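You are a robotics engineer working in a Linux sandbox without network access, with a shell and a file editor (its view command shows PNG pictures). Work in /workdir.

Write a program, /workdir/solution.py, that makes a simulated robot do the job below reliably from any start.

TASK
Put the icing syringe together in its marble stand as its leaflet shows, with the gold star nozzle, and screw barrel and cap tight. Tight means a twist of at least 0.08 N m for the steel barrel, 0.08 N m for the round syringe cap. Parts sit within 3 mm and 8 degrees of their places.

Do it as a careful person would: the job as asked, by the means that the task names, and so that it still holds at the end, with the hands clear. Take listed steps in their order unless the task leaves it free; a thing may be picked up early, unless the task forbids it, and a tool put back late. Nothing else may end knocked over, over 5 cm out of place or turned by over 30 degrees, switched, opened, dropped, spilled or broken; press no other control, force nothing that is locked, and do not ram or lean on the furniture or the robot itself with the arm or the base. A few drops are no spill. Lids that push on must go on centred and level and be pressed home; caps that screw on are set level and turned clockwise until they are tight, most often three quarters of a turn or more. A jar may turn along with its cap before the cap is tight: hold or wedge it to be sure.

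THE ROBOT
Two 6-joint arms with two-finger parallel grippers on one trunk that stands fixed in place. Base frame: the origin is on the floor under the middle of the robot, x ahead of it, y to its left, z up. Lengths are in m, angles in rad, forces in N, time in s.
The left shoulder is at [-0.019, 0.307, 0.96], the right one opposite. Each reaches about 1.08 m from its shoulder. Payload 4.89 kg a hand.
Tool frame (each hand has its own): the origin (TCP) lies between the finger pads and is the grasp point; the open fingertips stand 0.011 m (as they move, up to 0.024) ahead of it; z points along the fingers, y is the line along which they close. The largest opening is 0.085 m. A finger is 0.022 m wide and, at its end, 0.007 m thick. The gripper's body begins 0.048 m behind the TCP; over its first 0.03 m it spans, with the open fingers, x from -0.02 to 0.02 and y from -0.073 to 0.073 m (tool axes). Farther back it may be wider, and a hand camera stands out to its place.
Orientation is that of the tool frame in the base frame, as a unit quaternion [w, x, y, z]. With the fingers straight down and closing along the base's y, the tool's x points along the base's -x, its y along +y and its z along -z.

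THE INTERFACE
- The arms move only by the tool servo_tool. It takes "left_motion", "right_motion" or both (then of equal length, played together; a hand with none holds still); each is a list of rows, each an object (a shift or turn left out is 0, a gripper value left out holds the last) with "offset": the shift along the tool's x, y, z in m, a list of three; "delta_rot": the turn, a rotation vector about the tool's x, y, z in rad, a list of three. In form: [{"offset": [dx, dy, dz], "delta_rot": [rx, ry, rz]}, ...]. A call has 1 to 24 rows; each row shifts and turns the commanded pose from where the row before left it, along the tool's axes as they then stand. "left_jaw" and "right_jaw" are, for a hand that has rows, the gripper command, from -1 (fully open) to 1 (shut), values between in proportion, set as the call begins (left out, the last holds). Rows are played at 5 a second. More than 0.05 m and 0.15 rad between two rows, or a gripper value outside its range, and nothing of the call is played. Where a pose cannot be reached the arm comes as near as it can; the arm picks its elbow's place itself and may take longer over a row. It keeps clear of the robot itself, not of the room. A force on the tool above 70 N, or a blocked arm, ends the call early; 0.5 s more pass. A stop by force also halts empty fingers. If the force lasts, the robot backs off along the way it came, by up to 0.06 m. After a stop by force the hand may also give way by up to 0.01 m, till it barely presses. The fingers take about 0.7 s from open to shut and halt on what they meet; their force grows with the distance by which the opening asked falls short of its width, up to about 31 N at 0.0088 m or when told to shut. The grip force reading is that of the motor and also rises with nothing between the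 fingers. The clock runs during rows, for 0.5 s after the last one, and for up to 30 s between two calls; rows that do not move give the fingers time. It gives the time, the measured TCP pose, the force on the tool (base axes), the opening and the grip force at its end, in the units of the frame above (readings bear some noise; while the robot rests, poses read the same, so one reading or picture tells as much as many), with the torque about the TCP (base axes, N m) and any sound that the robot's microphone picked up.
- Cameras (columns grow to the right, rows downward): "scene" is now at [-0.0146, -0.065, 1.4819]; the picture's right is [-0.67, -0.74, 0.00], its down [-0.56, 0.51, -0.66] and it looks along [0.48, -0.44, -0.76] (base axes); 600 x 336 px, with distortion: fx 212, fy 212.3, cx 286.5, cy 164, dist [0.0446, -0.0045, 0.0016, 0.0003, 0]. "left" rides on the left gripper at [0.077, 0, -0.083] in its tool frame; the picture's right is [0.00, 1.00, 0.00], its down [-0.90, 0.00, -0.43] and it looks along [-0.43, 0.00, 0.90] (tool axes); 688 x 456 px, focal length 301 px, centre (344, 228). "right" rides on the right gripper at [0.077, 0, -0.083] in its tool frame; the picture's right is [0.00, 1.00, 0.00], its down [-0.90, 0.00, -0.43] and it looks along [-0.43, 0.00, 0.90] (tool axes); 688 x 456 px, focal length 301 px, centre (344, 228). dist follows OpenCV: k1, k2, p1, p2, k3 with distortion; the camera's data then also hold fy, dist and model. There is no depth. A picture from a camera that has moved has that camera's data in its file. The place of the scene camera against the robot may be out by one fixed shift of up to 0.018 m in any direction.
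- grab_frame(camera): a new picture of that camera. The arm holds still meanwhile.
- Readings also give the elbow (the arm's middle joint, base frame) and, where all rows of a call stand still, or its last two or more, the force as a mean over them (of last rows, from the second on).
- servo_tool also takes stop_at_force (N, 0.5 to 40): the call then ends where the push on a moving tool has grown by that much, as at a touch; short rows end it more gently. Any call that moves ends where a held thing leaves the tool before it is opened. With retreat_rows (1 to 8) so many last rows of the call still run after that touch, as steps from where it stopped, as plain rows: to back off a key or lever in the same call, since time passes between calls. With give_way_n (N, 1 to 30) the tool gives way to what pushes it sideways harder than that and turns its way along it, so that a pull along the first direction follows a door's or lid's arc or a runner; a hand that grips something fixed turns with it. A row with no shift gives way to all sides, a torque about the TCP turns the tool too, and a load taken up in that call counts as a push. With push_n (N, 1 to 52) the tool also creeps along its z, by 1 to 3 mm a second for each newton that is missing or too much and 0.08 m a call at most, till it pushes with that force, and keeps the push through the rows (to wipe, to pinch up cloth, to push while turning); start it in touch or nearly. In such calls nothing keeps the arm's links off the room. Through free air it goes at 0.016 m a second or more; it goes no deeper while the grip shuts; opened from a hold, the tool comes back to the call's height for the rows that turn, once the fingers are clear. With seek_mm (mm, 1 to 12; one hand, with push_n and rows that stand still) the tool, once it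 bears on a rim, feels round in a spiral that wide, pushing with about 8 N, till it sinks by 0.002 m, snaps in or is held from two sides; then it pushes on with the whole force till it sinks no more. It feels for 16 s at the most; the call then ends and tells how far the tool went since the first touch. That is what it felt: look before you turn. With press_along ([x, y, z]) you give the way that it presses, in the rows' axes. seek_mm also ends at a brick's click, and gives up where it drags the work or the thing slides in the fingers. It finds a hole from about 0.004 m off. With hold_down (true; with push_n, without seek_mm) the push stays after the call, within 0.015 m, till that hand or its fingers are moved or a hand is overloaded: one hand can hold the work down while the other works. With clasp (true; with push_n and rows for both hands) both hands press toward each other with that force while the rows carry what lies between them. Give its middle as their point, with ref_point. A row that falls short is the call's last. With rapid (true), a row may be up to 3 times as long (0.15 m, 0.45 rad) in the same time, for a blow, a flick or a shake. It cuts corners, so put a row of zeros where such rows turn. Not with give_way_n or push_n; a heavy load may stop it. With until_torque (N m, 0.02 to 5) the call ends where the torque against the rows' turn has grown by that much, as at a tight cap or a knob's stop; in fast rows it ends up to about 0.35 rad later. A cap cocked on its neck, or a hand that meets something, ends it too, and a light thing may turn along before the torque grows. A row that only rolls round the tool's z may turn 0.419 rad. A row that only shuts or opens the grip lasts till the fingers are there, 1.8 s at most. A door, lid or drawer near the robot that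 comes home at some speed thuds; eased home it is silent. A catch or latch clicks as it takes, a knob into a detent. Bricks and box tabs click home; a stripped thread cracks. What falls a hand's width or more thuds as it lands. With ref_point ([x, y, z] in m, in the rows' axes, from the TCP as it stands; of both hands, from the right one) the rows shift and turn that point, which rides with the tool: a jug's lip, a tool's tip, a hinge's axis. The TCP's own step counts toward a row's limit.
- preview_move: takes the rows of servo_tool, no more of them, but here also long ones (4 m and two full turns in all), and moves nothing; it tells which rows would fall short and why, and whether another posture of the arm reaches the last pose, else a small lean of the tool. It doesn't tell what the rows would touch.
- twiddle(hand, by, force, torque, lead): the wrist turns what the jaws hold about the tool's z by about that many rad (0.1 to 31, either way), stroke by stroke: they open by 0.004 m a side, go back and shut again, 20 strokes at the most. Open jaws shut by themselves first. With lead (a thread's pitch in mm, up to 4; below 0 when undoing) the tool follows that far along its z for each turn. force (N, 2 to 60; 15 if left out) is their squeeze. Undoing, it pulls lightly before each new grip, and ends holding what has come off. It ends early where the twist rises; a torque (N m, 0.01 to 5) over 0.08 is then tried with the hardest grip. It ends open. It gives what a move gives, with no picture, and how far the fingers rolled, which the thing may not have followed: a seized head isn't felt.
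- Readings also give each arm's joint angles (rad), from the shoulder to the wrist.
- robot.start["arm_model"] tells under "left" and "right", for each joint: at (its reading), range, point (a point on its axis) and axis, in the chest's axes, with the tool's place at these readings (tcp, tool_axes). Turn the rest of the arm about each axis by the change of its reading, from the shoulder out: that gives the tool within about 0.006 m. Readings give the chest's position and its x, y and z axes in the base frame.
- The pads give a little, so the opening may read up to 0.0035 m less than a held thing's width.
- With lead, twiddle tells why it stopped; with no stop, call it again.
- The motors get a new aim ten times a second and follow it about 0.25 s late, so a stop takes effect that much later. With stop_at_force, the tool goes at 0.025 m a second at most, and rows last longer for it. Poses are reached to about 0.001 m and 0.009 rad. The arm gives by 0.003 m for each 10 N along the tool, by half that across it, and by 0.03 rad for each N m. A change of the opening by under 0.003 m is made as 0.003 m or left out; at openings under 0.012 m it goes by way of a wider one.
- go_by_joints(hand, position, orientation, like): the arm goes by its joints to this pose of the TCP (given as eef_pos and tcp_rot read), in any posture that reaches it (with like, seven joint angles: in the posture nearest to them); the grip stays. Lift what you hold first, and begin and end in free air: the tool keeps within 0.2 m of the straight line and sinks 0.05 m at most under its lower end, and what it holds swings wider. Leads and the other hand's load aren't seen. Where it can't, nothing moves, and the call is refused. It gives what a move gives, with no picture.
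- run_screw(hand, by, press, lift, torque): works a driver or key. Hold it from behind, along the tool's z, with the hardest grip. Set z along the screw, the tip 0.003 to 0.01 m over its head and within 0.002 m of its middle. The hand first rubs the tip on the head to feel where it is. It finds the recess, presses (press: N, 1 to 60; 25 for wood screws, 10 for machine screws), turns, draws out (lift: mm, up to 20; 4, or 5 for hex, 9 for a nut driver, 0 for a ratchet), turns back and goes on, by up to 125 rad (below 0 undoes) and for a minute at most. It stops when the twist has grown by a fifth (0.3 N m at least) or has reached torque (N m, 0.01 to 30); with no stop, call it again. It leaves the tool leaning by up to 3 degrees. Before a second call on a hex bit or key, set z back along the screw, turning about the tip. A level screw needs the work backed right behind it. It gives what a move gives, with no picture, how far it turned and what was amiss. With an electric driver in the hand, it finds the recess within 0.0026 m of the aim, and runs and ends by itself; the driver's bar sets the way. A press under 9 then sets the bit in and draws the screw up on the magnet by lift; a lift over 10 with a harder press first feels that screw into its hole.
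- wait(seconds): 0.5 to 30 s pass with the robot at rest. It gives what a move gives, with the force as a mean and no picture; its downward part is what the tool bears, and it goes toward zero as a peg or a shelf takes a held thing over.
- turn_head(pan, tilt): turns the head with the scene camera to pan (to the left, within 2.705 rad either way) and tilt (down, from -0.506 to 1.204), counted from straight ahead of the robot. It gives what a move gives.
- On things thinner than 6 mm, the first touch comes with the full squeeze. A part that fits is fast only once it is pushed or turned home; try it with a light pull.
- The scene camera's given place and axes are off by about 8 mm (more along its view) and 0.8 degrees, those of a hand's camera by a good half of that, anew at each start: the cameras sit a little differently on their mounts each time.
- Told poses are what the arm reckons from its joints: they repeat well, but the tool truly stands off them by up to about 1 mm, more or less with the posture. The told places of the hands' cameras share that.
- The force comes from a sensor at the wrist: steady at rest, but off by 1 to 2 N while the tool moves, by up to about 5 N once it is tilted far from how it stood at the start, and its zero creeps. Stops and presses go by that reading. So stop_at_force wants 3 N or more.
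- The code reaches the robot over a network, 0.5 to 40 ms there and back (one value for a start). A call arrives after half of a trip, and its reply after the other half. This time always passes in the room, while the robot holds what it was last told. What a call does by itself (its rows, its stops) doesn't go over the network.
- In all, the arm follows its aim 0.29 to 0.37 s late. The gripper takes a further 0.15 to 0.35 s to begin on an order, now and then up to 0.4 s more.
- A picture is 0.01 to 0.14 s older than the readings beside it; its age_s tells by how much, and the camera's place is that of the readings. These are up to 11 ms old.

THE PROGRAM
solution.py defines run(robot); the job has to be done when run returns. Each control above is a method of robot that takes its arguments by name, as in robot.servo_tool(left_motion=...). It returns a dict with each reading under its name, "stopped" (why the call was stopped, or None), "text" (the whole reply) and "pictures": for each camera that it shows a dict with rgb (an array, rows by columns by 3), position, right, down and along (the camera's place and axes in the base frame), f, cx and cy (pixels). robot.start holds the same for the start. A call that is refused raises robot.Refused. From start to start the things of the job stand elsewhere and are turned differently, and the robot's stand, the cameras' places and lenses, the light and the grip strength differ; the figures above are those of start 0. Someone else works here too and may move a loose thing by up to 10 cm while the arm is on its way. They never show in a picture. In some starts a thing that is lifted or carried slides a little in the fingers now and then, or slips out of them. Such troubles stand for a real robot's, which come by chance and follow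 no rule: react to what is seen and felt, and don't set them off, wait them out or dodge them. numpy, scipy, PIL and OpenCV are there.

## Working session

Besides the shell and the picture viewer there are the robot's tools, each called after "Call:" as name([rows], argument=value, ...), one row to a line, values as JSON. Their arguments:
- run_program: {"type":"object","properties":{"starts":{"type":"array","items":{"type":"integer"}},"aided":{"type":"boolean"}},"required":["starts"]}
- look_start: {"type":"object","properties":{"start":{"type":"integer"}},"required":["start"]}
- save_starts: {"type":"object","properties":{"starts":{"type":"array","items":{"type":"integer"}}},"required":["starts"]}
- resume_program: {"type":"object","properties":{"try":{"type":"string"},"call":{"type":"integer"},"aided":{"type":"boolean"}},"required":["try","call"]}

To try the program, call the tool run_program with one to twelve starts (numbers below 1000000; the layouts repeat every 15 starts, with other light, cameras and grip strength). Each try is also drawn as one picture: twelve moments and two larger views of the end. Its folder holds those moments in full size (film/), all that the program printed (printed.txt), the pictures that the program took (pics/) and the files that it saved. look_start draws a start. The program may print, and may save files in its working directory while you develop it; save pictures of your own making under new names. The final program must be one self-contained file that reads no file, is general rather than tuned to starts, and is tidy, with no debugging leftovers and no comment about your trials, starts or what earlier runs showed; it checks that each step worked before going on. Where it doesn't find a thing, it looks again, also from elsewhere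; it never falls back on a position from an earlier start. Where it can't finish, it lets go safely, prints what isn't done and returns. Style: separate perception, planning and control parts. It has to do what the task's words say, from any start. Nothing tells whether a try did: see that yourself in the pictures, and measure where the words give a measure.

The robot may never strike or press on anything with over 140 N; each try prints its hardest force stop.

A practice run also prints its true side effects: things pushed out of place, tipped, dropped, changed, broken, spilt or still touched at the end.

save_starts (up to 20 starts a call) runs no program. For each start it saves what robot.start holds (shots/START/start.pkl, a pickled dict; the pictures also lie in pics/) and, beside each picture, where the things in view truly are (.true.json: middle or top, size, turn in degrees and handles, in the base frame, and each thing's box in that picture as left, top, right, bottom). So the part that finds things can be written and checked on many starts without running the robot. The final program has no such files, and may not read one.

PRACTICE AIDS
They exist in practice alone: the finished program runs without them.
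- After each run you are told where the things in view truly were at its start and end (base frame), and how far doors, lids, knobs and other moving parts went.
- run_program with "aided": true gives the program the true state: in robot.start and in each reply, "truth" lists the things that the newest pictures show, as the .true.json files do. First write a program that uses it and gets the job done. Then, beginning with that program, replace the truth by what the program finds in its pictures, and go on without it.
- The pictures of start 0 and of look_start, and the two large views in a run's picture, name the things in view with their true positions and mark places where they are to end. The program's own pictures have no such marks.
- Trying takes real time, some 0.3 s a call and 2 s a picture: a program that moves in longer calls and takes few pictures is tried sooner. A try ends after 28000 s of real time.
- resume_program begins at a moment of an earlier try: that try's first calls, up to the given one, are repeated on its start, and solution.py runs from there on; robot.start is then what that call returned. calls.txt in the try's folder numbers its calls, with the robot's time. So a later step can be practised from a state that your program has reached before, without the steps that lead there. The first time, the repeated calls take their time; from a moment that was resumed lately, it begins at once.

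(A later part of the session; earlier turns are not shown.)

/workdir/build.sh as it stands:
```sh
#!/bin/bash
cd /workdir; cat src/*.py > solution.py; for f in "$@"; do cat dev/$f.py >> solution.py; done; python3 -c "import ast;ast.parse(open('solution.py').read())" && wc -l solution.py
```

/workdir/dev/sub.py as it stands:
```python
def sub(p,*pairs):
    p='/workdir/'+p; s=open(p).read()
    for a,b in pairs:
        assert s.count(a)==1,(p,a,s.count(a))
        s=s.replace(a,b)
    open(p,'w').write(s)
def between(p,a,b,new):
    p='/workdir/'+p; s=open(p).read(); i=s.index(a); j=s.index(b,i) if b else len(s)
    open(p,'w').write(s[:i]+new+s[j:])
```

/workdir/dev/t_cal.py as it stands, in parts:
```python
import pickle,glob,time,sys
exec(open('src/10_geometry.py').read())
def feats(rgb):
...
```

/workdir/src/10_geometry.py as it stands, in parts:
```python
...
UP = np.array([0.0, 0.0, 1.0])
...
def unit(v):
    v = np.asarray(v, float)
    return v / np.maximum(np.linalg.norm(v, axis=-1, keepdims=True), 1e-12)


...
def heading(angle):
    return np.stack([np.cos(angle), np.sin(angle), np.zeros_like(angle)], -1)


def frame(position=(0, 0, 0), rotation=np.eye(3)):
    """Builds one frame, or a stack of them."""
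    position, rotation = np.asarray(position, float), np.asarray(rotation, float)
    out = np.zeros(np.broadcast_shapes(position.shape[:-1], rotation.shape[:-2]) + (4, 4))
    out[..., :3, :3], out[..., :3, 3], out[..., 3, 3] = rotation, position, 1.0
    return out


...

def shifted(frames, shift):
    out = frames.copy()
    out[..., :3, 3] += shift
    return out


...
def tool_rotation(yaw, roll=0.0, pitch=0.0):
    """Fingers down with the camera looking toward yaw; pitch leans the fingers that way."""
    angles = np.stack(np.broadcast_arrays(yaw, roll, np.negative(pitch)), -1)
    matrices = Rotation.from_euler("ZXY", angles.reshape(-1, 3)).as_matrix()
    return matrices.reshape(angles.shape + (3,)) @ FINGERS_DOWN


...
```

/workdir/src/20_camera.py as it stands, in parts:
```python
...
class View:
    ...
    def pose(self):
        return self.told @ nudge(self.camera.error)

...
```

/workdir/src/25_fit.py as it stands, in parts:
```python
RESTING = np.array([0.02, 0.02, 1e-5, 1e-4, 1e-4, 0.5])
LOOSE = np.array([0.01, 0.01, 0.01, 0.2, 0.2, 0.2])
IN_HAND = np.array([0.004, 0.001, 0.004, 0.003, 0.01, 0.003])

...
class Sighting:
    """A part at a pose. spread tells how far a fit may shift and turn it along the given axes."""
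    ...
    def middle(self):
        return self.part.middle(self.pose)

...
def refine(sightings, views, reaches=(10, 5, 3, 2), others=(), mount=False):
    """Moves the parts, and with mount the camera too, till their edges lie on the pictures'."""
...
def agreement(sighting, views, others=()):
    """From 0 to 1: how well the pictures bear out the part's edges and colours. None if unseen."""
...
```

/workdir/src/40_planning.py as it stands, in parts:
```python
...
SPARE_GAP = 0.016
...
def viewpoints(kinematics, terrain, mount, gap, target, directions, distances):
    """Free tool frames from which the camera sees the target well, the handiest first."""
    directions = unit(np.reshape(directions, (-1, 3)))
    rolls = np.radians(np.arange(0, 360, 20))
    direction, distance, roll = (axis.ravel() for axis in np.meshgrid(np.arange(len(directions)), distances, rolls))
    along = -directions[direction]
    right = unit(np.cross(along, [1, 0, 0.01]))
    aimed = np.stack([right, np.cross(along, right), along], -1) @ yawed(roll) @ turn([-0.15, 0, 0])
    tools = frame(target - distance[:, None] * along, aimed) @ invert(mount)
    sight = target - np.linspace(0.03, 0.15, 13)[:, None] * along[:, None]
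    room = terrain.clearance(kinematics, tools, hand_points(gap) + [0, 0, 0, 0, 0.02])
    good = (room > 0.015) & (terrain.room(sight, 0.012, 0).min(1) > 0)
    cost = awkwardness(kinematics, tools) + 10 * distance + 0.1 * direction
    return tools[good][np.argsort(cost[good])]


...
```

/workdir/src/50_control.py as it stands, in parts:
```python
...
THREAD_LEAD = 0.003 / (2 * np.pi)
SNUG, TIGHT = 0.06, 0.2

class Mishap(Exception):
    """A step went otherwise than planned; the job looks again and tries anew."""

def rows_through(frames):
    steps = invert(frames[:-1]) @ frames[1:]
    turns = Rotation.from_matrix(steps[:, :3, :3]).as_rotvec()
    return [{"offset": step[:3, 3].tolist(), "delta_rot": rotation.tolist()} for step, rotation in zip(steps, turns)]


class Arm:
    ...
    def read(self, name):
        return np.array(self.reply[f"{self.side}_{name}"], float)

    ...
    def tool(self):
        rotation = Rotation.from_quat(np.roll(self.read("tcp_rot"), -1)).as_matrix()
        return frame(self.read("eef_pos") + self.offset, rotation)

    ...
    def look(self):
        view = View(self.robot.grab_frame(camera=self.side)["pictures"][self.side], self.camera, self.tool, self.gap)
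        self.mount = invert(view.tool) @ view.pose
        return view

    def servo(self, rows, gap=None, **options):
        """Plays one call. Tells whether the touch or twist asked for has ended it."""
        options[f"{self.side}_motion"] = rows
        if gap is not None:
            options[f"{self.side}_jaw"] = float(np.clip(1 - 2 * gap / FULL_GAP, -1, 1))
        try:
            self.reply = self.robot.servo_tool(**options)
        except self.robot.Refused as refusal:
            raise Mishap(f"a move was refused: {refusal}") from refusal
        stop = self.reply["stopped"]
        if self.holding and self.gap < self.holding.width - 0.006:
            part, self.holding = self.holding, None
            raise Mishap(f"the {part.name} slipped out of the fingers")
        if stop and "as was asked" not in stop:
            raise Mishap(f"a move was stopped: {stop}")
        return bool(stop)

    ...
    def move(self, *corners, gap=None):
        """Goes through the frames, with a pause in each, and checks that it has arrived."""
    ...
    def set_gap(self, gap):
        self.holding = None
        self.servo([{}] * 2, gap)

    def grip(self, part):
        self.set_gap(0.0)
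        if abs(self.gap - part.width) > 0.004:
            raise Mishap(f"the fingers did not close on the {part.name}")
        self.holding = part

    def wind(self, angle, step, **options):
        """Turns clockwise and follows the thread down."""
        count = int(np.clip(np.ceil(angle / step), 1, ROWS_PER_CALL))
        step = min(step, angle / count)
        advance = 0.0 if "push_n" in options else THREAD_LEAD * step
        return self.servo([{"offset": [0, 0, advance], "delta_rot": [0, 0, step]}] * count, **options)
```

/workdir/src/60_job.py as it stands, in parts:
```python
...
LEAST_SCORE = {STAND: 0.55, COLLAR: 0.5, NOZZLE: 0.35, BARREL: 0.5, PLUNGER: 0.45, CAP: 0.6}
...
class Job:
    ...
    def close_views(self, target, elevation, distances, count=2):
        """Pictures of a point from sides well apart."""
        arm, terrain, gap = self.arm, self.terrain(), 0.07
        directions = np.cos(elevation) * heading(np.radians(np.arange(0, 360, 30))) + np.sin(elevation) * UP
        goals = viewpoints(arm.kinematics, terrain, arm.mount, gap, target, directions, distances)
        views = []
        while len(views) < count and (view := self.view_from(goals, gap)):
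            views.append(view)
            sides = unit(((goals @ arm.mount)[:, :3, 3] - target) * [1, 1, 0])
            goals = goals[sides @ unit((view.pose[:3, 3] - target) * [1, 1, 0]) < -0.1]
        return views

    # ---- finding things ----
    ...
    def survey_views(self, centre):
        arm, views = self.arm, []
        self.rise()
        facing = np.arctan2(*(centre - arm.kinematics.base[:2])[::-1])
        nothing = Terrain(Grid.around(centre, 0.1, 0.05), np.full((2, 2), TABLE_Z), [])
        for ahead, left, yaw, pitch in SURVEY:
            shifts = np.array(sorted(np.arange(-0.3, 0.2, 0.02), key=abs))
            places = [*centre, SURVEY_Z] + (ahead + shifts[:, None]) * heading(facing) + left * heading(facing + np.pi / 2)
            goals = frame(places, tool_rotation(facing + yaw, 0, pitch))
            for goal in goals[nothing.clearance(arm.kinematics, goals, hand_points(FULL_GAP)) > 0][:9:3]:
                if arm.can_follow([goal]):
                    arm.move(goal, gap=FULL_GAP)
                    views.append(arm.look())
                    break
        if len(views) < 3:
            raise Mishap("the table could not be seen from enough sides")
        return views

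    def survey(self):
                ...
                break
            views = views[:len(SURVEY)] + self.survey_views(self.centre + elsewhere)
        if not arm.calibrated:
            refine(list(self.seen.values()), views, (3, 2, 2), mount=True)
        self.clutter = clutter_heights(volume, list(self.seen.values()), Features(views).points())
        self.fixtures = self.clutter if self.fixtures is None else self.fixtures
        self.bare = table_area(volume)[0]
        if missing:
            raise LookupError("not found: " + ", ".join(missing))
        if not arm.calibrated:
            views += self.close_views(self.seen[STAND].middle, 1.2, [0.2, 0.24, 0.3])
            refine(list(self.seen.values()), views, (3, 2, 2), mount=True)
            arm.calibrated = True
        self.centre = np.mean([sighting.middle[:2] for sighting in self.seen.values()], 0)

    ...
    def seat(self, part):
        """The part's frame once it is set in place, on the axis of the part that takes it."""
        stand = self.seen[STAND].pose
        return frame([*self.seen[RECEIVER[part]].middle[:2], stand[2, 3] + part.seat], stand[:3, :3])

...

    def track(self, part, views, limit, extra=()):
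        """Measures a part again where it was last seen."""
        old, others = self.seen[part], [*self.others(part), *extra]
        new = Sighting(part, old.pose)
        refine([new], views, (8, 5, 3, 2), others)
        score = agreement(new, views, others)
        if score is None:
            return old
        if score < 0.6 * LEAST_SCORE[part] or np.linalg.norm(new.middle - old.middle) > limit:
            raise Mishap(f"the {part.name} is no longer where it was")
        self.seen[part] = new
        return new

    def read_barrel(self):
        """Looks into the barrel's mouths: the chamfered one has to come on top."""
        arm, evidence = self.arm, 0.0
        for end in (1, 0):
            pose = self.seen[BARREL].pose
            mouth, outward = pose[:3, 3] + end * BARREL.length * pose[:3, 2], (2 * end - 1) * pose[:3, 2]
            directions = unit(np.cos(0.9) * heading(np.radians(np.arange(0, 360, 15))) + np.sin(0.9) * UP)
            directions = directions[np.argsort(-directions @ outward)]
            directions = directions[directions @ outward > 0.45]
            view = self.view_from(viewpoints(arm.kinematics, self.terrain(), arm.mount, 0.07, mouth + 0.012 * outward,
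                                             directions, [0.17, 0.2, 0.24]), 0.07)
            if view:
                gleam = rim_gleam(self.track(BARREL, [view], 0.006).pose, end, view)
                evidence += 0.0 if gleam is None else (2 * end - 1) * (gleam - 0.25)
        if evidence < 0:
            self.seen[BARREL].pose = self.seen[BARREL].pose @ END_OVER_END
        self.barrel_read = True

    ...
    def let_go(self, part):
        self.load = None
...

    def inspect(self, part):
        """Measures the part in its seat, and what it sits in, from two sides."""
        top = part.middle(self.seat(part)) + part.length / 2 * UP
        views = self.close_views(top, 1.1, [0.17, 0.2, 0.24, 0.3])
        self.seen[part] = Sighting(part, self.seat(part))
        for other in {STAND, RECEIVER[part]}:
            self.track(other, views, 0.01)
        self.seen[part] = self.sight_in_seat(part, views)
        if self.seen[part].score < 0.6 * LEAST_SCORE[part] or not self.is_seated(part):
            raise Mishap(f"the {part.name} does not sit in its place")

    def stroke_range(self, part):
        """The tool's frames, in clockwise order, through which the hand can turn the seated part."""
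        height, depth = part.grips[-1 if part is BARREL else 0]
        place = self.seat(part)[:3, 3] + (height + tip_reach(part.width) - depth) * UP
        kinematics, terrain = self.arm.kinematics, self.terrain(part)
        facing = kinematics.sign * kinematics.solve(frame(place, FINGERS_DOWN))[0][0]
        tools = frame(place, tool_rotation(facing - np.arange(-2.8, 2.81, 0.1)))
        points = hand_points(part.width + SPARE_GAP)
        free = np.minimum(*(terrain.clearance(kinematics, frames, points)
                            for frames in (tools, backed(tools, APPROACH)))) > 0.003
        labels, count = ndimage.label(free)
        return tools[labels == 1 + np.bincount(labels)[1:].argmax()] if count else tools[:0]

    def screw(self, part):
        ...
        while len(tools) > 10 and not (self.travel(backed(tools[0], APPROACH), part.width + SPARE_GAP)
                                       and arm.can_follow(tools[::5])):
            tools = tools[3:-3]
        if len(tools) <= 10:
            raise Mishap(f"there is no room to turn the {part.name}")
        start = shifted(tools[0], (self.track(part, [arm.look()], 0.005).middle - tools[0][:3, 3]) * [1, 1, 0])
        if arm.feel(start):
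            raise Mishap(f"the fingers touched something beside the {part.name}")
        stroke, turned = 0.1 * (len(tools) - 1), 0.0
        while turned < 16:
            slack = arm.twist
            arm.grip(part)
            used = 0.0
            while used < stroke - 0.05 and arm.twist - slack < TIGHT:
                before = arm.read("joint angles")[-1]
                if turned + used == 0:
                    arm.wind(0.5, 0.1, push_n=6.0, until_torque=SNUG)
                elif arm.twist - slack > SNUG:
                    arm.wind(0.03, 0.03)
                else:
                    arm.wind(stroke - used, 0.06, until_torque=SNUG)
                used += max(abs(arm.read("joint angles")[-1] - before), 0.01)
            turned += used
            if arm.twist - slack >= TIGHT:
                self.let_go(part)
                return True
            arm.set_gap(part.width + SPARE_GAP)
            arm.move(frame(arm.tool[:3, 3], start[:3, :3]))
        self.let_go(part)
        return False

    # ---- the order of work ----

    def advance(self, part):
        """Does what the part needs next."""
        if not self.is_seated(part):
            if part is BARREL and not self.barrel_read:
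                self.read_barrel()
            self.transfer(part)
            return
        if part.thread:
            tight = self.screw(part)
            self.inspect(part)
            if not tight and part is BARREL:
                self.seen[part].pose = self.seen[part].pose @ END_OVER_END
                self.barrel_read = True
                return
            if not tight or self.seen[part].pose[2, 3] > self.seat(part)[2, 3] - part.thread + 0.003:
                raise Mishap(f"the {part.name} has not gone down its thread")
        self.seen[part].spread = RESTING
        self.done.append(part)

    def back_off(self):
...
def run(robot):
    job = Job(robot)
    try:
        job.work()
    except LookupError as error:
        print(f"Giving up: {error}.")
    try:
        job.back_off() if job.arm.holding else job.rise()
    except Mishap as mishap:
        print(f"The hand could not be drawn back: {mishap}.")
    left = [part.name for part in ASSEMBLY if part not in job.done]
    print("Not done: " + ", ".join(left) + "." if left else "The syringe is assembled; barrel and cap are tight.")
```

```bash
cd /workdir && python3 - <<'E'
exec(open('dev/sub.py').read())
sub('src/50_control.py',('"as was asked" not in stop','"asked" not in stop'))
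between('src/60_job.py','    def track(','    def read_barrel','''    def track(self, part, views, limit, extra=()):
        """Measures a part again where it was last seen."""
        old, others = self.seen[part], [*self.others(part), *extra]
        new = Sighting(part, old.pose)
        if extra:  # One picture tells little about the distance, so that is left as it was.
            new.spread, new.axes = ACROSS_SIGHT, facing(old.middle - views[0].pose[:3, 3])
        refine([new], views, (8, 5, 3, 2), others)
        score = agreement(new, views, others)
        if score is None:
            return old
        if score < 0.6 * LEAST_SCORE[part] or np.linalg.norm(new.middle - old.middle) > limit:
            raise Mishap(f"the {part.name} is no longer where it was")
        self.seen[part] = Sighting(part, shifted(new.pose, (old.middle - new.middle) * UP))
        return self.seen[part]

''')
sub('src/25_fit.py',("IN_HAND = ","ACROSS_SIGHT = np.array([0.005, 0.005, 1e-5, 1e-4, 1e-4, 1e-4])\nIN_HAND = "))
sub('src/10_geometry.py',("def shifted(",'''def facing(along):
    """Axes whose z points this way, for one direction or a stack of them."""
    right = unit(np.cross(along, [1, 0, 0.01]))
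    return np.stack([right, np.cross(unit(along), right), unit(along)], -1)


def shifted('''))
sub('src/40_planning.py',("""    right = unit(np.cross(along, [1, 0, 0.01]))
    aimed = np.stack([right, np.cross(along, right), along], -1) @""","    aimed = facing(along) @"))
s=open('src/60_job.py').read()
s=s.replace("facing = np.arctan2","bearing = np.arctan2").replace("heading(facing","heading(bearing").replace("tool_rotation(facing","tool_rotation(bearing").replace("facing = kinematics.sign","bearing = kinematics.sign")
open('src/60_job.py','w').write(s)
sub('src/60_job.py',('''            raise Mishap(f"the {part.name} does not sit in its place")
''','''            raise Mishap(f"the {part.name} does not sit in its place")
'''),
("""        self.seen[part].spread = RESTING
        self.done.append(part)
""","""        seat = self.seat(part)
        self.seen[part] = Sighting(part, frame([*self.seen[part].middle[:2], seat[2, 3] - part.thread], seat[:3, :3]))
        self.done.append(part)
"""),
("arm.wind(0.5, 0.1, push_n=6.0, until_torque=SNUG)","arm.wind(0.5, 0.04, push_n=6.0, until_torque=SNUG)"))
E
./build.sh debug
cat > dev/lg.sh <<'E'
#!/bin/bash
# brief log of runs matching $1
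for d in /workdir/runs/$1*/; do echo "== $d"; grep -E "${2:-MISHAP|SCREWED|END|no way|barrel dir|lower False|TRANSFER|PREVIEW}" $d/log.txt | sed "s/{'stand.*//" | cut -c1-${3:-170}; done
E
chmod +x dev/lg.sh
```

```text
1676 solution.py
```

Call:
run_program(starts=[5], aided=true)

```text
start 5: the program ran to its end; ended at 4330 s after 3837 calls; force stops 0; side effects: none; picture: runs/013_start5/film.png
truly, at the start (base frame, m): marble syringe stand middle [0.567, -0.481, 0.765], turned 175.0 degrees; six-sided collar middle [0.429, -0.379, 0.754], turned 151.0 degrees; star nozzle middle [0.534, -0.374, 0.759], turned -85.0 degrees; plunger middle [0.72, -0.669, 0.809], turned 23.0 degrees; steel barrel middle [0.423, -0.559, 0.762], turned -61.0 degrees; round syringe cap middle [0.52, -0.635, 0.749], turned 180.0 degrees; nozzle block middle [0.655, -0.36, 0.758], turned -90.0 degrees; plain nozzle middle [0.685, -0.36, 0.767], turned -90.0 degrees; hulled strawberry middle [0.465, -0.821, 0.761], turned -90.0 degrees; hulled strawberry middle [0.525, -0.821, 0.761], turned 120.0 degrees
truly, at the end (base frame, m): marble syringe stand middle [0.509, -0.296, 0.764], turned -118.0 degrees; six-sided collar middle [0.509, -0.293, 0.789], turned -118.0 degrees; star nozzle middle [0.51, -0.294, 0.77], turned -81.0 degrees; plunger middle [0.72, -0.669, 0.809], turned 23.0 degrees; steel barrel middle [0.509, -0.291, 0.832], turned 17.0 degrees; round syringe cap middle [0.52, -0.635, 0.749], turned 180.0 degrees; plain nozzle middle [0.712, -0.353, 0.767], turned -73.0 degrees; icing syringe leaflet middle [0.894, -0.564, 0.873], turned -91.0 degrees; nozzle block middle [0.684, -0.36, 0.758], turned -74.0 degrees
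Looking again: the stand is no longer where it was.
Looking again: the stand is no longer where it was.
Looking again: the stand is no longer where it was.
Looking again: the stand is no longer where it was.
Looking again: the stand is no longer where it was.
Looking again: the barrel slipped out of the fingers.
Looking again: the stand is no longer where it was.
Looking again: the stand is no longer where it was.
Looking again: the barrel slipped out of the fingers.
Giving up: not found: stand, collar, star nozzle, barrel, plunger, cap.
Not done: barrel, plunger, cap.
```

```bash
cd /workdir && awk '$1>145' runs/013_start5/log.txt | head -60 | cut -c1-170
```

```text
 145.5 TRANSFER barrel right True [-60.8, 0.0, -30.0] [-49.7, 0.0, 60.0]
 145.5 track barrel pick bar 0.63 [-0.8, 0.1, -0.1] at [422.2, -558.9]
 149.8   servo 18 {'stop_at_force': 5.0}  tcp [425.4, -565.2, 769.5] F [-0.3, -0.1, 0.5] tw -0.012 q6 0.23 g 60.1 
 149.8 track barrel pick bar 0.77 [-0.8, 0.4, -0.1] at [422.2, -558.6]
 151.5 grip barrel g 43.7 F [-0.3, 0.0, 0.4] tw -0.012
 151.5 inhand barrel 0.80 d [0.1, -0.6, 0.0] rot [0.0, 0.0, -0.0] true [-0.1, -0.0, -0.2]
 157.3 inhand barrel 0.79 d [1.0, 0.9, -0.3] rot [0.0, -0.1, -0.1] true [0.1, 0.7, 0.9]
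 157.3 track collar transfer 0.68 [-1.0, 1.9, -0.0] at [566.0, -479.1]
 161.6   servo 10 {'stop_at_force': 4.0} stop tcp [561.2, -473.4, 845.2] F [1.1, -1.5, -1.0] tw -0.084 q6 0.46 g 43.7 
 161.6 lower True foot-target [0.0, 0.2, -0.2] F [1.1, -1.5, -1.0]
 176.9 track stand inspect  0.94 [-1.0, 0.8, -0.0] at [566.0, -480.2]
 176.9 track collar inspect  0.84 [-0.7, 2.0, -0.0] at [566.3, -479.0]
 176.9 inseat barrel 2 0.72 off [-0.2, -0.6, -0.1] tilt 0.04 err [-0.9, 1.4, 0.4] 0
 186.1 track barrel screw ba 0.70 [-0.9, 1.6, 0.4] at [566.1, -479.4]
 190.4   servo 18 {'stop_at_force': 5.0}  tcp [566.7, -478.4, 876.8] F [0.4, -0.9, 0.5] tw 0.020 q6 -2.79 g 59.5 
 192.6 grip barrel g 43.7 F [-0.2, -1.1, 0.4] tw 0.020
 195.8   servo 13 {'push_n': 6.0, 'until_torque': 0.06}  tcp [566.3, -478.9, 876.5] F [0.6, -2.1, 6.9] tw 0.009 q6 -2.31 g 43.7 
 203.3   servo 24 {'until_torque': 0.06}  tcp [566.7, -479.0, 875.7] F [2.3, -1.3, 3.8] tw 0.010 q6 -0.86 g 43.7 
 209.9   servo 24 {'until_torque': 0.06}  tcp [565.7, -479.0, 875.2] F [0.0, -3.1, 3.0] tw 0.031 q6 0.58 g 43.7 
 215.3   servo 24 {'until_torque': 0.06}  tcp [566.2, -479.0, 874.7] F [-0.3, -0.9, 2.6] tw 0.020 q6 2.02 g 43.7 
 218.7   servo 14 {'until_torque': 0.06}  tcp [566.1, -478.5, 874.4] F [-0.6, -1.7, -0.1] tw 0.011 q6 2.81 g 43.7 
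 232.6 grip barrel g 43.7 F [-0.8, -0.2, 0.1] tw -0.000
 239.3   servo 24 {'until_torque': 0.06}  tcp [566.4, -478.9, 873.4] F [0.7, -1.0, -0.1] tw 0.020 q6 -1.36 g 43.7 
 244.7   servo 24 {'until_torque': 0.06}  tcp [566.5, -478.9, 873.6] F [0.8, -2.6, -0.2] tw -0.010 q6 0.08 g 43.7 
 247.8   servo 24 {'until_torque': 0.06} stop tcp [565.9, -478.8, 873.3] F [0.6, 0.3, 0.1] tw 0.011 q6 0.73 g 43.7 
 248.8   servo 24 {'until_torque': 0.06} stop tcp [565.9, -478.9, 872.8] F [1.3, 0.2, -0.4] tw -0.009 q6 0.79 g 43.7 
 249.8   servo 24 {'until_torque': 0.06} stop tcp [566.2, -478.7, 872.7] F [0.7, 0.0, 0.1] tw 0.000 q6 0.84 g 43.7 
 250.9   servo 24 {'until_torque': 0.06} stop tcp [566.2, -478.8, 872.6] F [0.9, 0.1, -0.4] tw -0.010 q6 0.91 g 43.7 
 252.1   servo 24 {'until_torque': 0.06} stop tcp [566.3, -478.9, 872.5] F [0.4, 0.2, 0.1] tw -0.010 q6 0.98 g 43.7 
 253.1   servo 24 {'until_torque': 0.06} stop tcp [566.4, -479.0, 872.5] F [0.1, 0.0, 0.7] tw -0.010 q6 1.05 g 43.1 
 254.2   servo 24 {'until_torque': 0.06} stop tcp [566.3, -479.6, 872.6] F [-0.3, 0.5, 0.2] tw -0.020 q6 1.11 g 43.1 
 255.3   servo 24 {'until_torque': 0.06} stop tcp [566.1, -479.8, 872.6] F [0.7, 0.6, 0.1] tw -0.010 q6 1.16 g 43.1 
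 256.3   servo 24 {'until_torque': 0.06} stop tcp [566.1, -479.9, 872.5] F [0.5, 0.4, -0.4] tw -0.000 q6 1.20 g 43.1 
 257.3   servo 24 {'until_torque': 0.06} stop tcp [565.9, -480.0, 872.4] F [0.7, -0.3, -0.6] tw -0.020 q6 1.24 g 43.1 
 258.3   servo 24 {'until_torque': 0.06} stop tcp [565.8, -480.1, 872.3] F [-0.1, 0.3, 0.7] tw -0.020 q6 1.27 g 43.1 
 259.3   servo 24 {'until_torque': 0.06} stop tcp [565.8, -480.4, 872.3] F [0.4, 0.4, -0.4] tw -0.010 q6 1.31 g 43.1 
 260.3   servo 24 {'until_torque': 0.06} stop tcp [565.6, -480.4, 872.2] F [0.3, -0.1, -0.5] tw -0.020 q6 1.35 g 43.1 
 261.2   servo 24 {'until_torque': 0.06} stop tcp [565.6, -480.4, 872.1] F [0.5, 0.4, -0.1] tw -0.001 q6 1.38 g 43.7 
 262.3   servo 24 {'until_torque': 0.06} stop tcp [565.5, -480.5, 872.1] F [0.4, -0.6, 0.0] tw -0.010 q6 1.42 g 43.7 
 263.2   servo 23 {'until_torque': 0.06} stop tcp [565.4, -480.3, 872.0] F [0.6, 0.4, 0.1] tw -0.021 q6 1.46 g 43.7 
 264.3   servo 23 {'until_torque': 0.06} stop tcp [565.3, -480.3, 872.0] F [0.2, -0.2, 0.4] tw 0.000 q6 1.51 g 43.7 
 265.3   servo 22 {'until_torque': 0.06} stop tcp [565.2, -480.4, 872.0] F [0.7, 0.2, 0.6] tw -0.011 q6 1.54 g 43.7 
 266.2   servo 21 {'until_torque': 0.06} stop tcp [565.1, -480.3, 872.0] F [0.0, -0.8, -0.2] tw -0.020 q6 1.57 g 43.7 
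 267.3   servo 21 {'until_torque': 0.06} stop tcp [564.9, -480.3, 871.9] F [0.0, -0.1, -0.6] tw -0.040 q6 1.61 g 43.7 
 268.3   servo 20 {'until_torque': 0.06} stop tcp [564.9, -480.1, 871.9] F [0.5, -0.3, -0.5] tw -0.021 q6 1.66 g 43.7 
 269.2   servo 19 {'until_torque': 0.06} stop tcp [564.9, -480.0, 871.9] F [0.4, -0.1, 0.2] tw -0.010 q6 1.69 g 43.7 
 270.3   servo 19 {'until_torque': 0.06} stop tcp [564.9, -480.0, 871.9] F [0.5, -0.7, -0.1] tw -0.020 q6 1.73 g 43.7 
 271.2   servo 18 {'until_torque': 0.06} stop tcp [564.7, -479.9, 871.9] F [0.5, -0.6, 0.4] tw -0.010 q6 1.76 g 43.7 
 272.3   servo 18 {'until_torque': 0.06} stop tcp [564.7, -479.5, 872.0] F [0.6, -0.4, -0.2] tw -0.010 q6 1.81 g 43.7 
 273.2   servo 17 {'until_torque': 0.06} stop tcp [564.5, -479.4, 872.0] F [0.0, 0.0, 0.3] tw -0.009 q6 1.84 g 43.7 
 274.3   servo 16 {'until_torque': 0.06} stop tcp [564.4, -479.3, 872.0] F [0.4, -0.3, 0.0] tw -0.021 q6 1.89 g 43.7 
 275.3   servo 16 {'until_torque': 0.06} stop tcp [564.4, -479.3, 872.0] F [0.3, -0.8, -1.0] tw -0.010 q6 1.93 g 43.7 
 276.3   servo 15 {'until_torque': 0.06} stop tcp [564.3, -479.2, 871.9] F [-0.1, -0.2, -0.1] tw -0.000 q6 1.96 g 43.7 
 277.2   servo 14 {'until_torque': 0.06} stop tcp [564.4, -479.1, 871.9] F [0.2, -0.2, 0.4] tw -0.009 q6 1.99 g 44.0 
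 278.3   servo 14 {'until_torque': 0.06} stop tcp [564.2, -479.0, 871.8] F [0.3, -0.1, 0.0] tw -0.030 q6 2.04 g 44.0 
 279.3   servo 13 {'until_torque': 0.06} stop tcp [564.3, -478.9, 871.7] F [0.6, -0.3, -0.5] tw -0.011 q6 2.07 g 44.0 
 280.3   servo 13 {'until_torque': 0.06} stop tcp [564.1, -478.8, 871.7] F [-0.3, 0.3, 0.0] tw -0.008 q6 2.12 g 44.0 
 281.3   servo 12 {'until_torque': 0.06} stop tcp [564.1, -478.6, 871.7] F [-0.4, -0.8, -0.4] tw -0.011 q6 2.15 g 43.7 
 282.3   servo 11 {'until_torque': 0.06} stop tcp [563.9, -478.6, 871.7] F [0.2, -1.0, -0.6] tw -0.012 q6 2.19 g 43.7 
 283.3   servo 11 {'until_torque': 0.06} stop tcp [563.8, -478.5, 871.7] F [-0.8, -0.1, 0.4] tw 0.001 q6 2.22 g 43.1 
```

```bash
cd /workdir
python3 - <<'E'
exec(open('dev/sub.py').read())
s=open('src/50_control.py').read()
s=s.replace("SNUG, TIGHT = 0.06, 0.2","SNUG, FIRM, TIGHT = 0.06, 0.12, 0.2")
s=s.rstrip('\n')+'''

    def stroke(self, angle, engage):
        """Screws the held part on by up to this angle. Gives the angle turned, and whether it got tight.

        Where the twist rises it goes on in small steps, so that the stand is not turned along.
        """
        slack, start, wary, firm = self.twist, self.read("joint angles")[-1], 2, 0
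        if engage:
            wary = 4 * self.wind(0.5, 0.04, push_n=6.0, until_torque=SNUG)
        for _ in range(80):
            turned = abs(self.read("joint angles")[-1] - start)
            if turned > angle - 0.05:
                break
            if not wary:
                wary = 4 * self.wind(angle - turned, 0.06, until_torque=SNUG)
                continue
            self.wind(0.03, 0.03)
            twist = self.twist - slack
            wary, firm = 4 if twist > 0.7 * SNUG else wary - 1, firm + (twist > FIRM)
            if twist > TIGHT or firm > 9:
                return turned, True
        return turned, False
'''
open('src/50_control.py','w').write(s)
between('src/60_job.py','        stroke, turned = 0.1 *','    # ---- the order','''        turned, tight = 0.0, False
        for stroke in range(int(np.ceil(130 / len(tools)))):
            if stroke:
                arm.set_gap(part.width + SPARE_GAP)
                arm.move(frame(arm.tool[:3, 3], start[:3, :3]))
            arm.grip(part)
            angle, tight = arm.stroke(0.1 * (len(tools) - 1), engage=not stroke)
            turned += angle
            if tight:
                break
        self.let_go(part)
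        return tight

''')
E
./build.sh debug
```

```text
1688 solution.py
```

Call:
run_program(starts=[5], aided=true)

```text
start 5: the program ran to its end; ended at 337 s after 187 calls; force stops 0; side effects: none; picture: runs/014_start5/film.png
truly, at the start (base frame, m): marble syringe stand middle [0.567, -0.481, 0.765], turned 175.0 degrees; six-sided collar middle [0.429, -0.379, 0.754], turned 151.0 degrees; star nozzle middle [0.534, -0.374, 0.759], turned -85.0 degrees; plunger middle [0.72, -0.669, 0.809], turned 23.0 degrees; steel barrel middle [0.423, -0.559, 0.762], turned -61.0 degrees; round syringe cap middle [0.52, -0.635, 0.749], turned 180.0 degrees; nozzle block middle [0.655, -0.36, 0.758], turned -90.0 degrees; plain nozzle middle [0.685, -0.36, 0.767], turned -90.0 degrees; hulled strawberry middle [0.465, -0.821, 0.761], turned -90.0 degrees; hulled strawberry middle [0.525, -0.821, 0.761], turned 120.0 degrees
truly, at the end (base frame, m): marble syringe stand middle [0.567, -0.481, 0.765], turned 175.0 degrees; six-sided collar middle [0.567, -0.48, 0.79], turned 175.0 degrees; star nozzle middle [0.567, -0.48, 0.771], turned -129.0 degrees; plunger middle [0.566, -0.48, 0.86], turned 28.0 degrees; steel barrel middle [0.567, -0.48, 0.833], turned -49.0 degrees; round syringe cap middle [0.567, -0.48, 0.886], turned -170.0 degrees; plain nozzle middle [0.685, -0.36, 0.767], turned -90.0 degrees; nozzle block middle [0.655, -0.36, 0.758], turned -90.0 degrees; icing syringe leaflet middle [0.894, -0.564, 0.873], turned -91.0 degrees; hulled strawberry middle [0.525, -0.821, 0.761], turned 120.0 degrees
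Giving up: list index out of range.
Not done: cap.
```

```bash
cd /workdir && awk '$1>225' runs/014_start5/log.txt | cut -c1-170
```

```text
 232.3 grip barrel g 43.1 F [0.5, 0.3, -0.1] tw -0.000
 233.2   step tw 0.010 q6 -2.77 F [0.6, -0.2, -0.2]
 234.0   step tw 0.010 q6 -2.74 F [-0.3, 0.3, -0.1]
 239.4   servo 24 {'until_torque': 0.06}  tcp [566.1, -479.8, 874.5] F [-0.3, -0.6, -1.0] tw 0.020 q6 -1.30 g 43.1 
 244.9   servo 24 {'until_torque': 0.06}  tcp [566.3, -479.9, 874.7] F [1.1, -1.3, -0.6] tw 0.040 q6 0.14 g 43.1 
 248.1   servo 24 {'until_torque': 0.06} stop tcp [565.8, -479.8, 873.7] F [0.1, 0.2, -0.5] tw 0.010 q6 0.83 g 43.1 
 248.9   step tw 0.000 q6 0.86 F [0.7, -0.4, 0.2]
 249.8   step tw 0.000 q6 0.90 F [1.0, 0.0, -0.4]
 250.6   step tw 0.120 q6 0.92 F [0.0, -0.5, -0.4]
 252.3   step tw 0.120 q6 0.95 F [0.0, -0.2, 0.1]
 253.1   step tw 0.140 q6 0.98 F [0.3, 0.3, -0.3]
 253.9   step tw 0.120 q6 1.01 F [0.2, -0.1, -0.7]
 254.7   step tw 0.130 q6 1.04 F [-0.1, -0.7, -0.6]
 255.6   step tw 0.150 q6 1.07 F [-0.1, -0.2, 0.2]
 256.4   step tw 0.460 q6 1.09 F [0.3, -0.3, -0.6]
 259.9 SCREWED True
 271.3 track stand inspect  0.94 [-1.0, 1.1, -0.0] at [566.0, -479.9]
 271.3 track collar inspect  0.80 [-0.6, 1.5, -0.0] at [566.4, -479.5]
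 271.3 inseat barrel 2 0.67 off [-0.3, -0.6, -4.6] tilt 0.15 err [-0.9, 0.8, -0.1] 0
 274.9 TRANSFER plunger right True [-4.0, -0.0, 0.0] [-5.2, 0.0, 0.0]
 274.9 track plunger pick plu 0.85 [-0.7, 0.6, 0.0] at [719.3, -668.4]
 279.2   servo 18 {'stop_at_force': 5.0}  tcp [718.9, -667.8, 877.6] F [0.9, 0.1, 0.2] tw 0.000 q6 -0.40 g 31.6 
 279.2 track plunger pick plu 0.81 [-0.6, 0.7, 0.0] at [719.4, -668.3]
 280.9 grip plunger g 16.1 F [0.7, 0.2, 0.3] tw -0.000
 280.9 inhand plunger 0.81 d [-0.1, -0.1, 0.0] rot [0.0, 0.1, 0.0] true [-0.7, -1.0, -0.0]
 286.6 inhand plunger 0.81 d [0.3, -0.1, 0.5] rot [-0.0, 0.5, 0.0] true [-0.0, -0.8, -0.5]
 286.6 track barrel transfer 0.71 [-0.5, 0.7, -0.2] at [566.5, -480.3]
 293.6   servo 24 {'stop_at_force': 4.0}  tcp [566.1, -480.1, 942.2] F [0.2, 0.0, -0.1] tw 0.000 q6 -0.29 g 16.1 
 295.2   servo 4 {'stop_at_force': 4.0} stop tcp [565.3, -479.5, 928.5] F [0.2, 0.1, 0.8] tw 0.000 q6 -0.29 g 16.1 
 295.2 lower True foot-target [-0.4, 0.6, -0.6] F [0.2, 0.1, 0.8]
 310.1 track barrel inspect  0.70 [-0.6, 0.9, -0.2] at [566.4, -480.1]
 310.1 track stand inspect  0.93 [-0.9, 1.1, -0.0] at [566.1, -479.9]
 310.1 inseat plunger 2 0.88 off [-0.2, 0.6, 0.9] tilt 0.08 err [-0.8, 1.5, 0.9] 0
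 315.7 TRANSFER cap right True [-2.0, -0.0, 0.0] [9.7, 0.0, 0.0]
 315.7 track cap pick cap 0.95 [-0.2, 1.1, 0.5] at [519.8, -633.9]
 320.0   servo 18 {'stop_at_force': 5.0}  tcp [519.9, -634.6, 768.5] F [-0.1, 0.0, -0.1] tw 0.020 q6 -0.70 g 70.1 
 320.0 track cap pick cap 0.84 [-0.1, 0.8, 0.5] at [519.9, -634.2]
 322.3 grip cap g 53.9 F [0.3, -0.2, -0.3] tw 0.020
 322.3 inhand cap 0.83 d [-0.4, -0.5, 0.7] rot [-0.0, 0.0, 0.0] true [-0.1, -1.3, -0.5]
 326.7 inhand cap 0.71 d [0.1, 0.3, 0.1] rot [-0.0, 0.0, 0.0] true [0.6, -0.4, -0.7]
 326.7 track barrel transfer 0.75 [-1.2, 0.5, -0.2] at [565.8, -480.5]
 332.5   servo 19 {'stop_at_force': 4.0} stop tcp [566.2, -480.0, 904.5] F [0.8, 0.1, 0.3] tw 0.000 q6 -0.55 g 53.9 
 332.5 lower True foot-target [0.3, 0.4, -0.1] F [0.8, 0.1, 0.3]
 337.3 END cpu 18.80 44 pictures
```

```bash
cd /workdir && python3 - <<'E'
exec(open('dev/sub.py').read())
sub('src/40_planning.py',("np.linspace(0.03, 0.15, 13)","np.linspace(0.05, 0.15, 11)"))
sub('src/50_control.py',("self.wind(0.03, 0.03)","self.wind(0.02 if firm else 0.03, 0.03)"),("firm > 9","firm > 14"),
("def rows_through(",'''class Stuck(Exception):
    """The job can't go on."""


def rows_through('''))
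sub('src/60_job.py',("raise LookupError(","raise Stuck("),("except LookupError as","except Stuck as"),
("""* [1, 1, 0]) < -0.1]
        return views
""","""* [1, 1, 0]) < -0.1]
        return views or [arm.look()]
"""))
E
./build.sh debug
```

```text
1692 solution.py
```

Call:
run_program(starts=[30,31,32,33,34,36], aided=true)

```text
start 30: the program ran to its end; ended at 484 s after 270 calls; force stops 0; side effects: none; picture: runs/015_start30/film.png
truly, at the start (base frame, m): marble syringe stand middle [0.597, -0.551, 0.765], turned -5.0 degrees; six-sided collar middle [0.568, -0.368, 0.754], turned 111.0 degrees; star nozzle middle [0.455, -0.335, 0.759], turned 81.0 degrees; plunger middle [0.737, -0.519, 0.809], turned -121.0 degrees; steel barrel middle [0.509, -0.447, 0.762], turned -180.0 degrees; round syringe cap middle [0.699, -0.665, 0.749], turned -60.0 degrees; plain nozzle middle [0.735, -0.31, 0.767], turned -90.0 degrees; nozzle block middle [0.705, -0.31, 0.758], turned -90.0 degrees
truly, at the end (base frame, m): marble syringe stand middle [0.597, -0.551, 0.765], turned -5.0 degrees; six-sided collar middle [0.597, -0.551, 0.79], turned 52.0 degrees; star nozzle middle [0.596, -0.551, 0.771], turned 48.0 degrees; plunger middle [0.597, -0.551, 0.86], turned -126.0 degrees; steel barrel middle [0.597, -0.551, 0.833], turned 127.0 degrees; round syringe cap middle [0.597, -0.551, 0.881], turned 132.0 degrees; hulled strawberry middle [0.575, -0.771, 0.761], turned 120.0 degrees; hulled strawberry middle [0.515, -0.771, 0.761], turned -90.0 degrees; hulled strawberry middle [0.575, -0.825, 0.761], turned -170.0 degrees; plain nozzle middle [0.735, -0.31, 0.767], turned -90.0 degrees; nozzle block middle [0.705, -0.31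, 0.758], turned -90.0 degrees; small red velvet cake middle [0.72, -0.835, 0.787], turned -90.0 degrees; hulled strawberry middle [0.515, -0.825, 0.761], turned -20.0 degrees; strawberry plate middle [0.545, -0.825, 0.744], turned -90.0 degrees; icing syringe leaflet middle [0.947, -0.524, 0.873], turned -75.0 degrees; hulled strawberry middle [0.515, -0.879, 0.761], turned 50.0 degrees
Looking again: the barrel is no longer where it was.
The syringe is assembled; barrel and cap are tight.

start 31: the program ran to its end; ended at 628 s after 351 calls; force stops 0; side effects: none; picture: runs/015_start31/film.png
truly, at the start (base frame, m): marble syringe stand middle [0.865, -0.089, 0.765], turned -70.0 degrees; six-sided collar middle [0.708, -0.323, 0.754], turned 32.0 degrees; star nozzle middle [0.774, 0.085, 0.759], turned 133.0 degrees; plunger middle [0.796, -0.276, 0.809], turned -147.0 degrees; steel barrel middle [0.581, -0.091, 0.762], turned 179.0 degrees; round syringe cap middle [0.647, -0.173, 0.749], turned 137.0 degrees; plain nozzle middle [0.668, 0.088, 0.767], turned -45.0 degrees; nozzle block middle [0.647, 0.067, 0.758], turned -45.0 degrees; icing syringe leaflet middle [0.978, 0.09, 0.873], turned -43.0 degrees; hulled strawberry middle [0.839, -0.393, 0.761], turned -45.0 degrees; hulled strawberry middle [0.881, -0.351, 0.761], turned 165.0 degrees
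truly, at the end (base frame, m): marble syringe stand middle [0.864, -0.089, 0.765], turned -69.0 degrees; six-sided collar middle [0.864, -0.089, 0.79], turned 48.0 degrees; star nozzle middle [0.865, -0.09, 0.771], turned 89.0 degrees; plunger middle [0.864, -0.089, 0.86], turned -152.0 degrees; steel barrel middle [0.864, -0.089, 0.833], turned 9.0 degrees; round syringe cap middle [0.864, -0.089, 0.881], turned -4.0 degrees; icing syringe leaflet middle [0.978, 0.09, 0.873], turned -43.0 degrees; plain nozzle middle [0.668, 0.088, 0.767], turned -45.0 degrees; nozzle block middle [0.647, 0.067, 0.758], turned -45.0 degrees; hulled strawberry middle [0.881, -0.351, 0.761], turned 165.0 degrees; small red velvet cake middle [1.029, -0.293, 0.787], turned -45.0 degrees; hulled strawberry middle [0.839, -0.393, 0.761], turned -45.0 degrees; hulled strawberry middle [0.919, -0.389, 0.761], turned -125.0 degrees; hulled strawberry middle [0.877, -0.431, 0.761], turned 25.0 degrees; strawberry plate middle [0.898, -0.41, 0.744], turned -45.0 degrees
Looking again: a move was stopped: stopped in row 3 (right hand): it sank and bears again, or is held from two sides; the commanded pose is now the measured one.
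Looking again: a move was stopped: stopped in row 3 (right hand): it sank and bears again, or is held from two sides; the commanded pose is now the measured one.
The syringe is assembled; barrel and cap are tight.

start 32: the program ran to its end; ended at 433 s after 345 calls; force stops 0; side effects: none; picture: runs/015_start32/film.png
truly, at the start (base frame, m): marble syringe stand middle [0.676, 0.025, 0.765], turned 132.0 degrees; six-sided collar middle [0.535, 0.097, 0.754], turned 128.0 degrees; star nozzle middle [0.681, 0.261, 0.759], turned -81.0 degrees; plunger middle [0.866, 0.042, 0.809], turned -31.0 degrees; steel barrel middle [0.85, -0.078, 0.762], turned 37.0 degrees; round syringe cap middle [0.497, -0.016, 0.749], turned -143.0 degrees; plain nozzle middle [0.633, 0.194, 0.767], turned -45.0 degrees; nozzle block middle [0.612, 0.173, 0.758], turned -45.0 degrees; hulled strawberry middle [0.803, -0.287, 0.761], turned -45.0 degrees; hulled strawberry middle [0.846, -0.245, 0.761], turned 165.0 degrees; icing syringe leaflet middle [0.903, 0.25, 0.873], turned -48.0 degrees; hulled strawberry middle [0.841, -0.325, 0.761], turned 25.0 degrees
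truly, at the end (base frame, m): marble syringe stand middle [0.676, 0.025, 0.765], turned 132.0 degrees; six-sided collar middle [0.675, 0.025, 0.79], turned 72.0 degrees; star nozzle middle [0.676, 0.025, 0.771], turned -100.0 degrees; plunger middle [0.866, 0.042, 0.809], turned -31.0 degrees; steel barrel middle [0.85, -0.078, 0.762], turned 37.0 degrees; round syringe cap middle [0.497, -0.016, 0.749], turned -143.0 degrees; plain nozzle middle [0.633, 0.194, 0.767], turned -45.0 degrees; nozzle block middle [0.612, 0.173, 0.758], turned -45.0 degrees; icing syringe leaflet middle [0.903, 0.25, 0.873], turned -48.0 degrees; hulled strawberry middle [0.846, -0.245, 0.761], turned 165.0 degrees; hulled strawberry middle [0.803, -0.287, 0.761], turned -45.0 degrees; small red velvet cake middle [0.993, -0.187, 0.787], turned -45.0 degrees; hulled strawberry middle [0.884, -0.283, 0.761], turned -125.0 degrees
Looking again: the star nozzle does not sit in its place.
Looking again: there is no way to take the star nozzle.
Looking again: there is no way to take the star nozzle.
Looking again: there is no way to take the star nozzle.
Looking again: there is no way to take the star nozzle.
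Looking again: there is no way to take the star nozzle.
Looking again: there is no way to take the star nozzle.
Looking again: there is no way to take the star nozzle.
Looking again: there is no way to take the star nozzle.
Looking again: there is no way to take the star nozzle.
Looking again: there is no way to take the star nozzle.
Not done: star nozzle, barrel, plunger, cap.

start 33: the program ran to its end; ended at 558 s after 304 calls; force stops 0; side effects: none; picture: runs/015_start33/film.png
truly, at the start (base frame, m): marble syringe stand middle [0.653, -0.517, 0.765], turned -94.0 degrees; six-sided collar middle [0.515, -0.518, 0.754], turned -11.0 degrees; star nozzle middle [0.515, -0.378, 0.759], turned 64.0 degrees; plunger middle [0.779, -0.626, 0.809], turned 44.0 degrees; steel barrel middle [0.78, -0.473, 0.762], turned -60.0 degrees; round syringe cap middle [0.505, -0.63, 0.749], turned 165.0 degrees
truly, at the end (base frame, m): marble syringe stand middle [0.653, -0.517, 0.765], turned -94.0 degrees; six-sided collar middle [0.653, -0.517, 0.79], turned 22.0 degrees; star nozzle middle [0.653, -0.516, 0.771], turned -28.0 degrees; plunger middle [0.653, -0.516, 0.86], turned 37.0 degrees; steel barrel middle [0.653, -0.517, 0.833], turned 54.0 degrees; round syringe cap middle [0.653, -0.517, 0.881], turned -6.0 degrees; plain nozzle middle [0.735, -0.36, 0.767], turned -90.0 degrees; nozzle block middle [0.705, -0.36, 0.758], turned -90.0 degrees; icing syringe leaflet middle [0.946, -0.535, 0.873], turned -90.0 degrees; hulled strawberry middle [0.575, -0.821, 0.761], turned 120.0 degrees; hulled strawberry middle [0.515, -0.821, 0.761], turned -90.0 degrees; small red velvet cake middle [0.72, -0.885, 0.787], turned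 -90.0 degrees
Looking again: a move was stopped: stopped in row 3 (right hand): it sank and bears again, or is held from two sides; the commanded pose is now the measured one.
The syringe is assembled; barrel and cap are tight.

start 34: the program ran to its end; ended at 391 s after 349 calls; force stops 0; side effects: none; picture: runs/015_start34/film.png
truly, at the start (base frame, m): marble syringe stand middle [0.81, -0.008, 0.765], turned -36.0 degrees; six-sided collar middle [0.617, 0.063, 0.754], turned -87.0 degrees; star nozzle middle [0.774, 0.154, 0.759], turned -35.0 degrees; plunger middle [0.884, 0.07, 0.809], turned -75.0 degrees; steel barrel middle [0.547, -0.027, 0.762], turned 106.0 degrees; round syringe cap middle [0.877, -0.108, 0.749], turned 112.0 degrees; hulled strawberry middle [0.874, -0.287, 0.761], turned -45.0 degrees; plain nozzle middle [0.704, 0.194, 0.767], turned -45.0 degrees; nozzle block middle [0.682, 0.173, 0.758], turned -45.0 degrees; hulled strawberry middle [0.916, -0.245, 0.761], turned 165.0 degrees; hulled strawberry middle [0.912, -0.325, 0.761], turned 25.0 degrees; strawberry plate middle [0.933, -0.304, 0.744], turned -45.0 degrees; hulled strawberry middle [0.955, -0.283, 0.761], turned -125.0 degrees; hulled strawberry middle [0.95, -0.363, 0.761], turned 95.0 degrees; hulled strawberry middle [0.993, -0.321, 0.761], turned -55.0 degrees
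truly, at the end (base frame, m): marble syringe stand middle [0.81, -0.008, 0.765], turned -36.0 degrees; six-sided collar middle [0.787, -0.007, 0.804], turned -96.0 degrees; star nozzle middle [0.79, -0.005, 0.794], turned -48.0 degrees; plunger middle [0.884, 0.07, 0.809], turned -75.0 degrees; steel barrel middle [0.547, -0.027, 0.762], turned 106.0 degrees; round syringe cap middle [0.877, -0.108, 0.749], turned 112.0 degrees; small red velvet cake middle [1.064, -0.187, 0.787], turned -45.0 degrees; hulled strawberry middle [0.916, -0.245, 0.761], turned 165.0 degrees; hulled strawberry middle [0.955, -0.283, 0.761], turned -125.0 degrees; hulled strawberry middle [0.874, -0.287, 0.761], turned -45.0 degrees; hulled strawberry middle [0.993, -0.321, 0.761], turned -55.0 degrees; hulled strawberry middle [0.912, -0.325, 0.761], turned 25.0 degrees; strawberry plate middle [0.933, -0.304, 0.744], turned -45.0 degrees; hulled strawberry middle [0.95, -0.363, 0.761], turned 95.0 degrees; icing syringe leaflet middle [0.97, 0.205, 0.873], turned -43.0 degrees; large red velvet cake middle [1.181, -0.403, 0.79], turned -45.0 degrees
Looking again: the collar is no longer where it was.
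Looking again: there is no way to take the star nozzle.
Looking again: there is no way to take the star nozzle.
Looking again: there is no way to take the star nozzle.
Giving up: not found: stand, collar, star nozzle, barrel, plunger, cap.
Not done: star nozzle, barrel, plunger, cap.

start 36: the program ran to its end; ended at 500 s after 281 calls; force stops 0; side effects: none; picture: runs/015_start36/film.png
truly, at the start (base frame, m): marble syringe stand middle [0.784, 0.032, 0.765], turned 148.0 degrees; six-sided collar middle [0.612, 0.021, 0.754], turned 41.0 degrees; star nozzle middle [0.737, 0.135, 0.759], turned 131.0 degrees; plunger middle [0.902, -0.177, 0.809], turned -169.0 degrees; steel barrel middle [0.668, -0.073, 0.762], turned -6.0 degrees; round syringe cap middle [0.503, 0.033, 0.749], turned 11.0 degrees; plain nozzle middle [0.668, 0.159, 0.767], turned -45.0 degrees; nozzle block middle [0.647, 0.138, 0.758], turned -45.0 degrees; icing syringe leaflet middle [0.928, 0.178, 0.873], turned -41.0 degrees; hulled strawberry middle [0.839, -0.322, 0.761], turned -45.0 degrees
truly, at the end (base frame, m): marble syringe stand middle [0.784, 0.032, 0.765], turned 148.0 degrees; six-sided collar middle [0.784, 0.032, 0.79], turned 24.0 degrees; star nozzle middle [0.785, 0.032, 0.771], turned 47.0 degrees; plunger middle [0.785, 0.032, 0.86], turned -172.0 degrees; steel barrel middle [0.784, 0.032, 0.833], turned -12.0 degrees; round syringe cap middle [0.784, 0.032, 0.881], turned -173.0 degrees; plain nozzle middle [0.668, 0.159, 0.767], turned -45.0 degrees; nozzle block middle [0.647, 0.138, 0.758], turned -45.0 degrees; icing syringe leaflet middle [0.928, 0.178, 0.873], turned -41.0 degrees; hulled strawberry middle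 [0.881, -0.28, 0.761], turned 165.0 degrees
The syringe is assembled; barrel and cap are tight.
```

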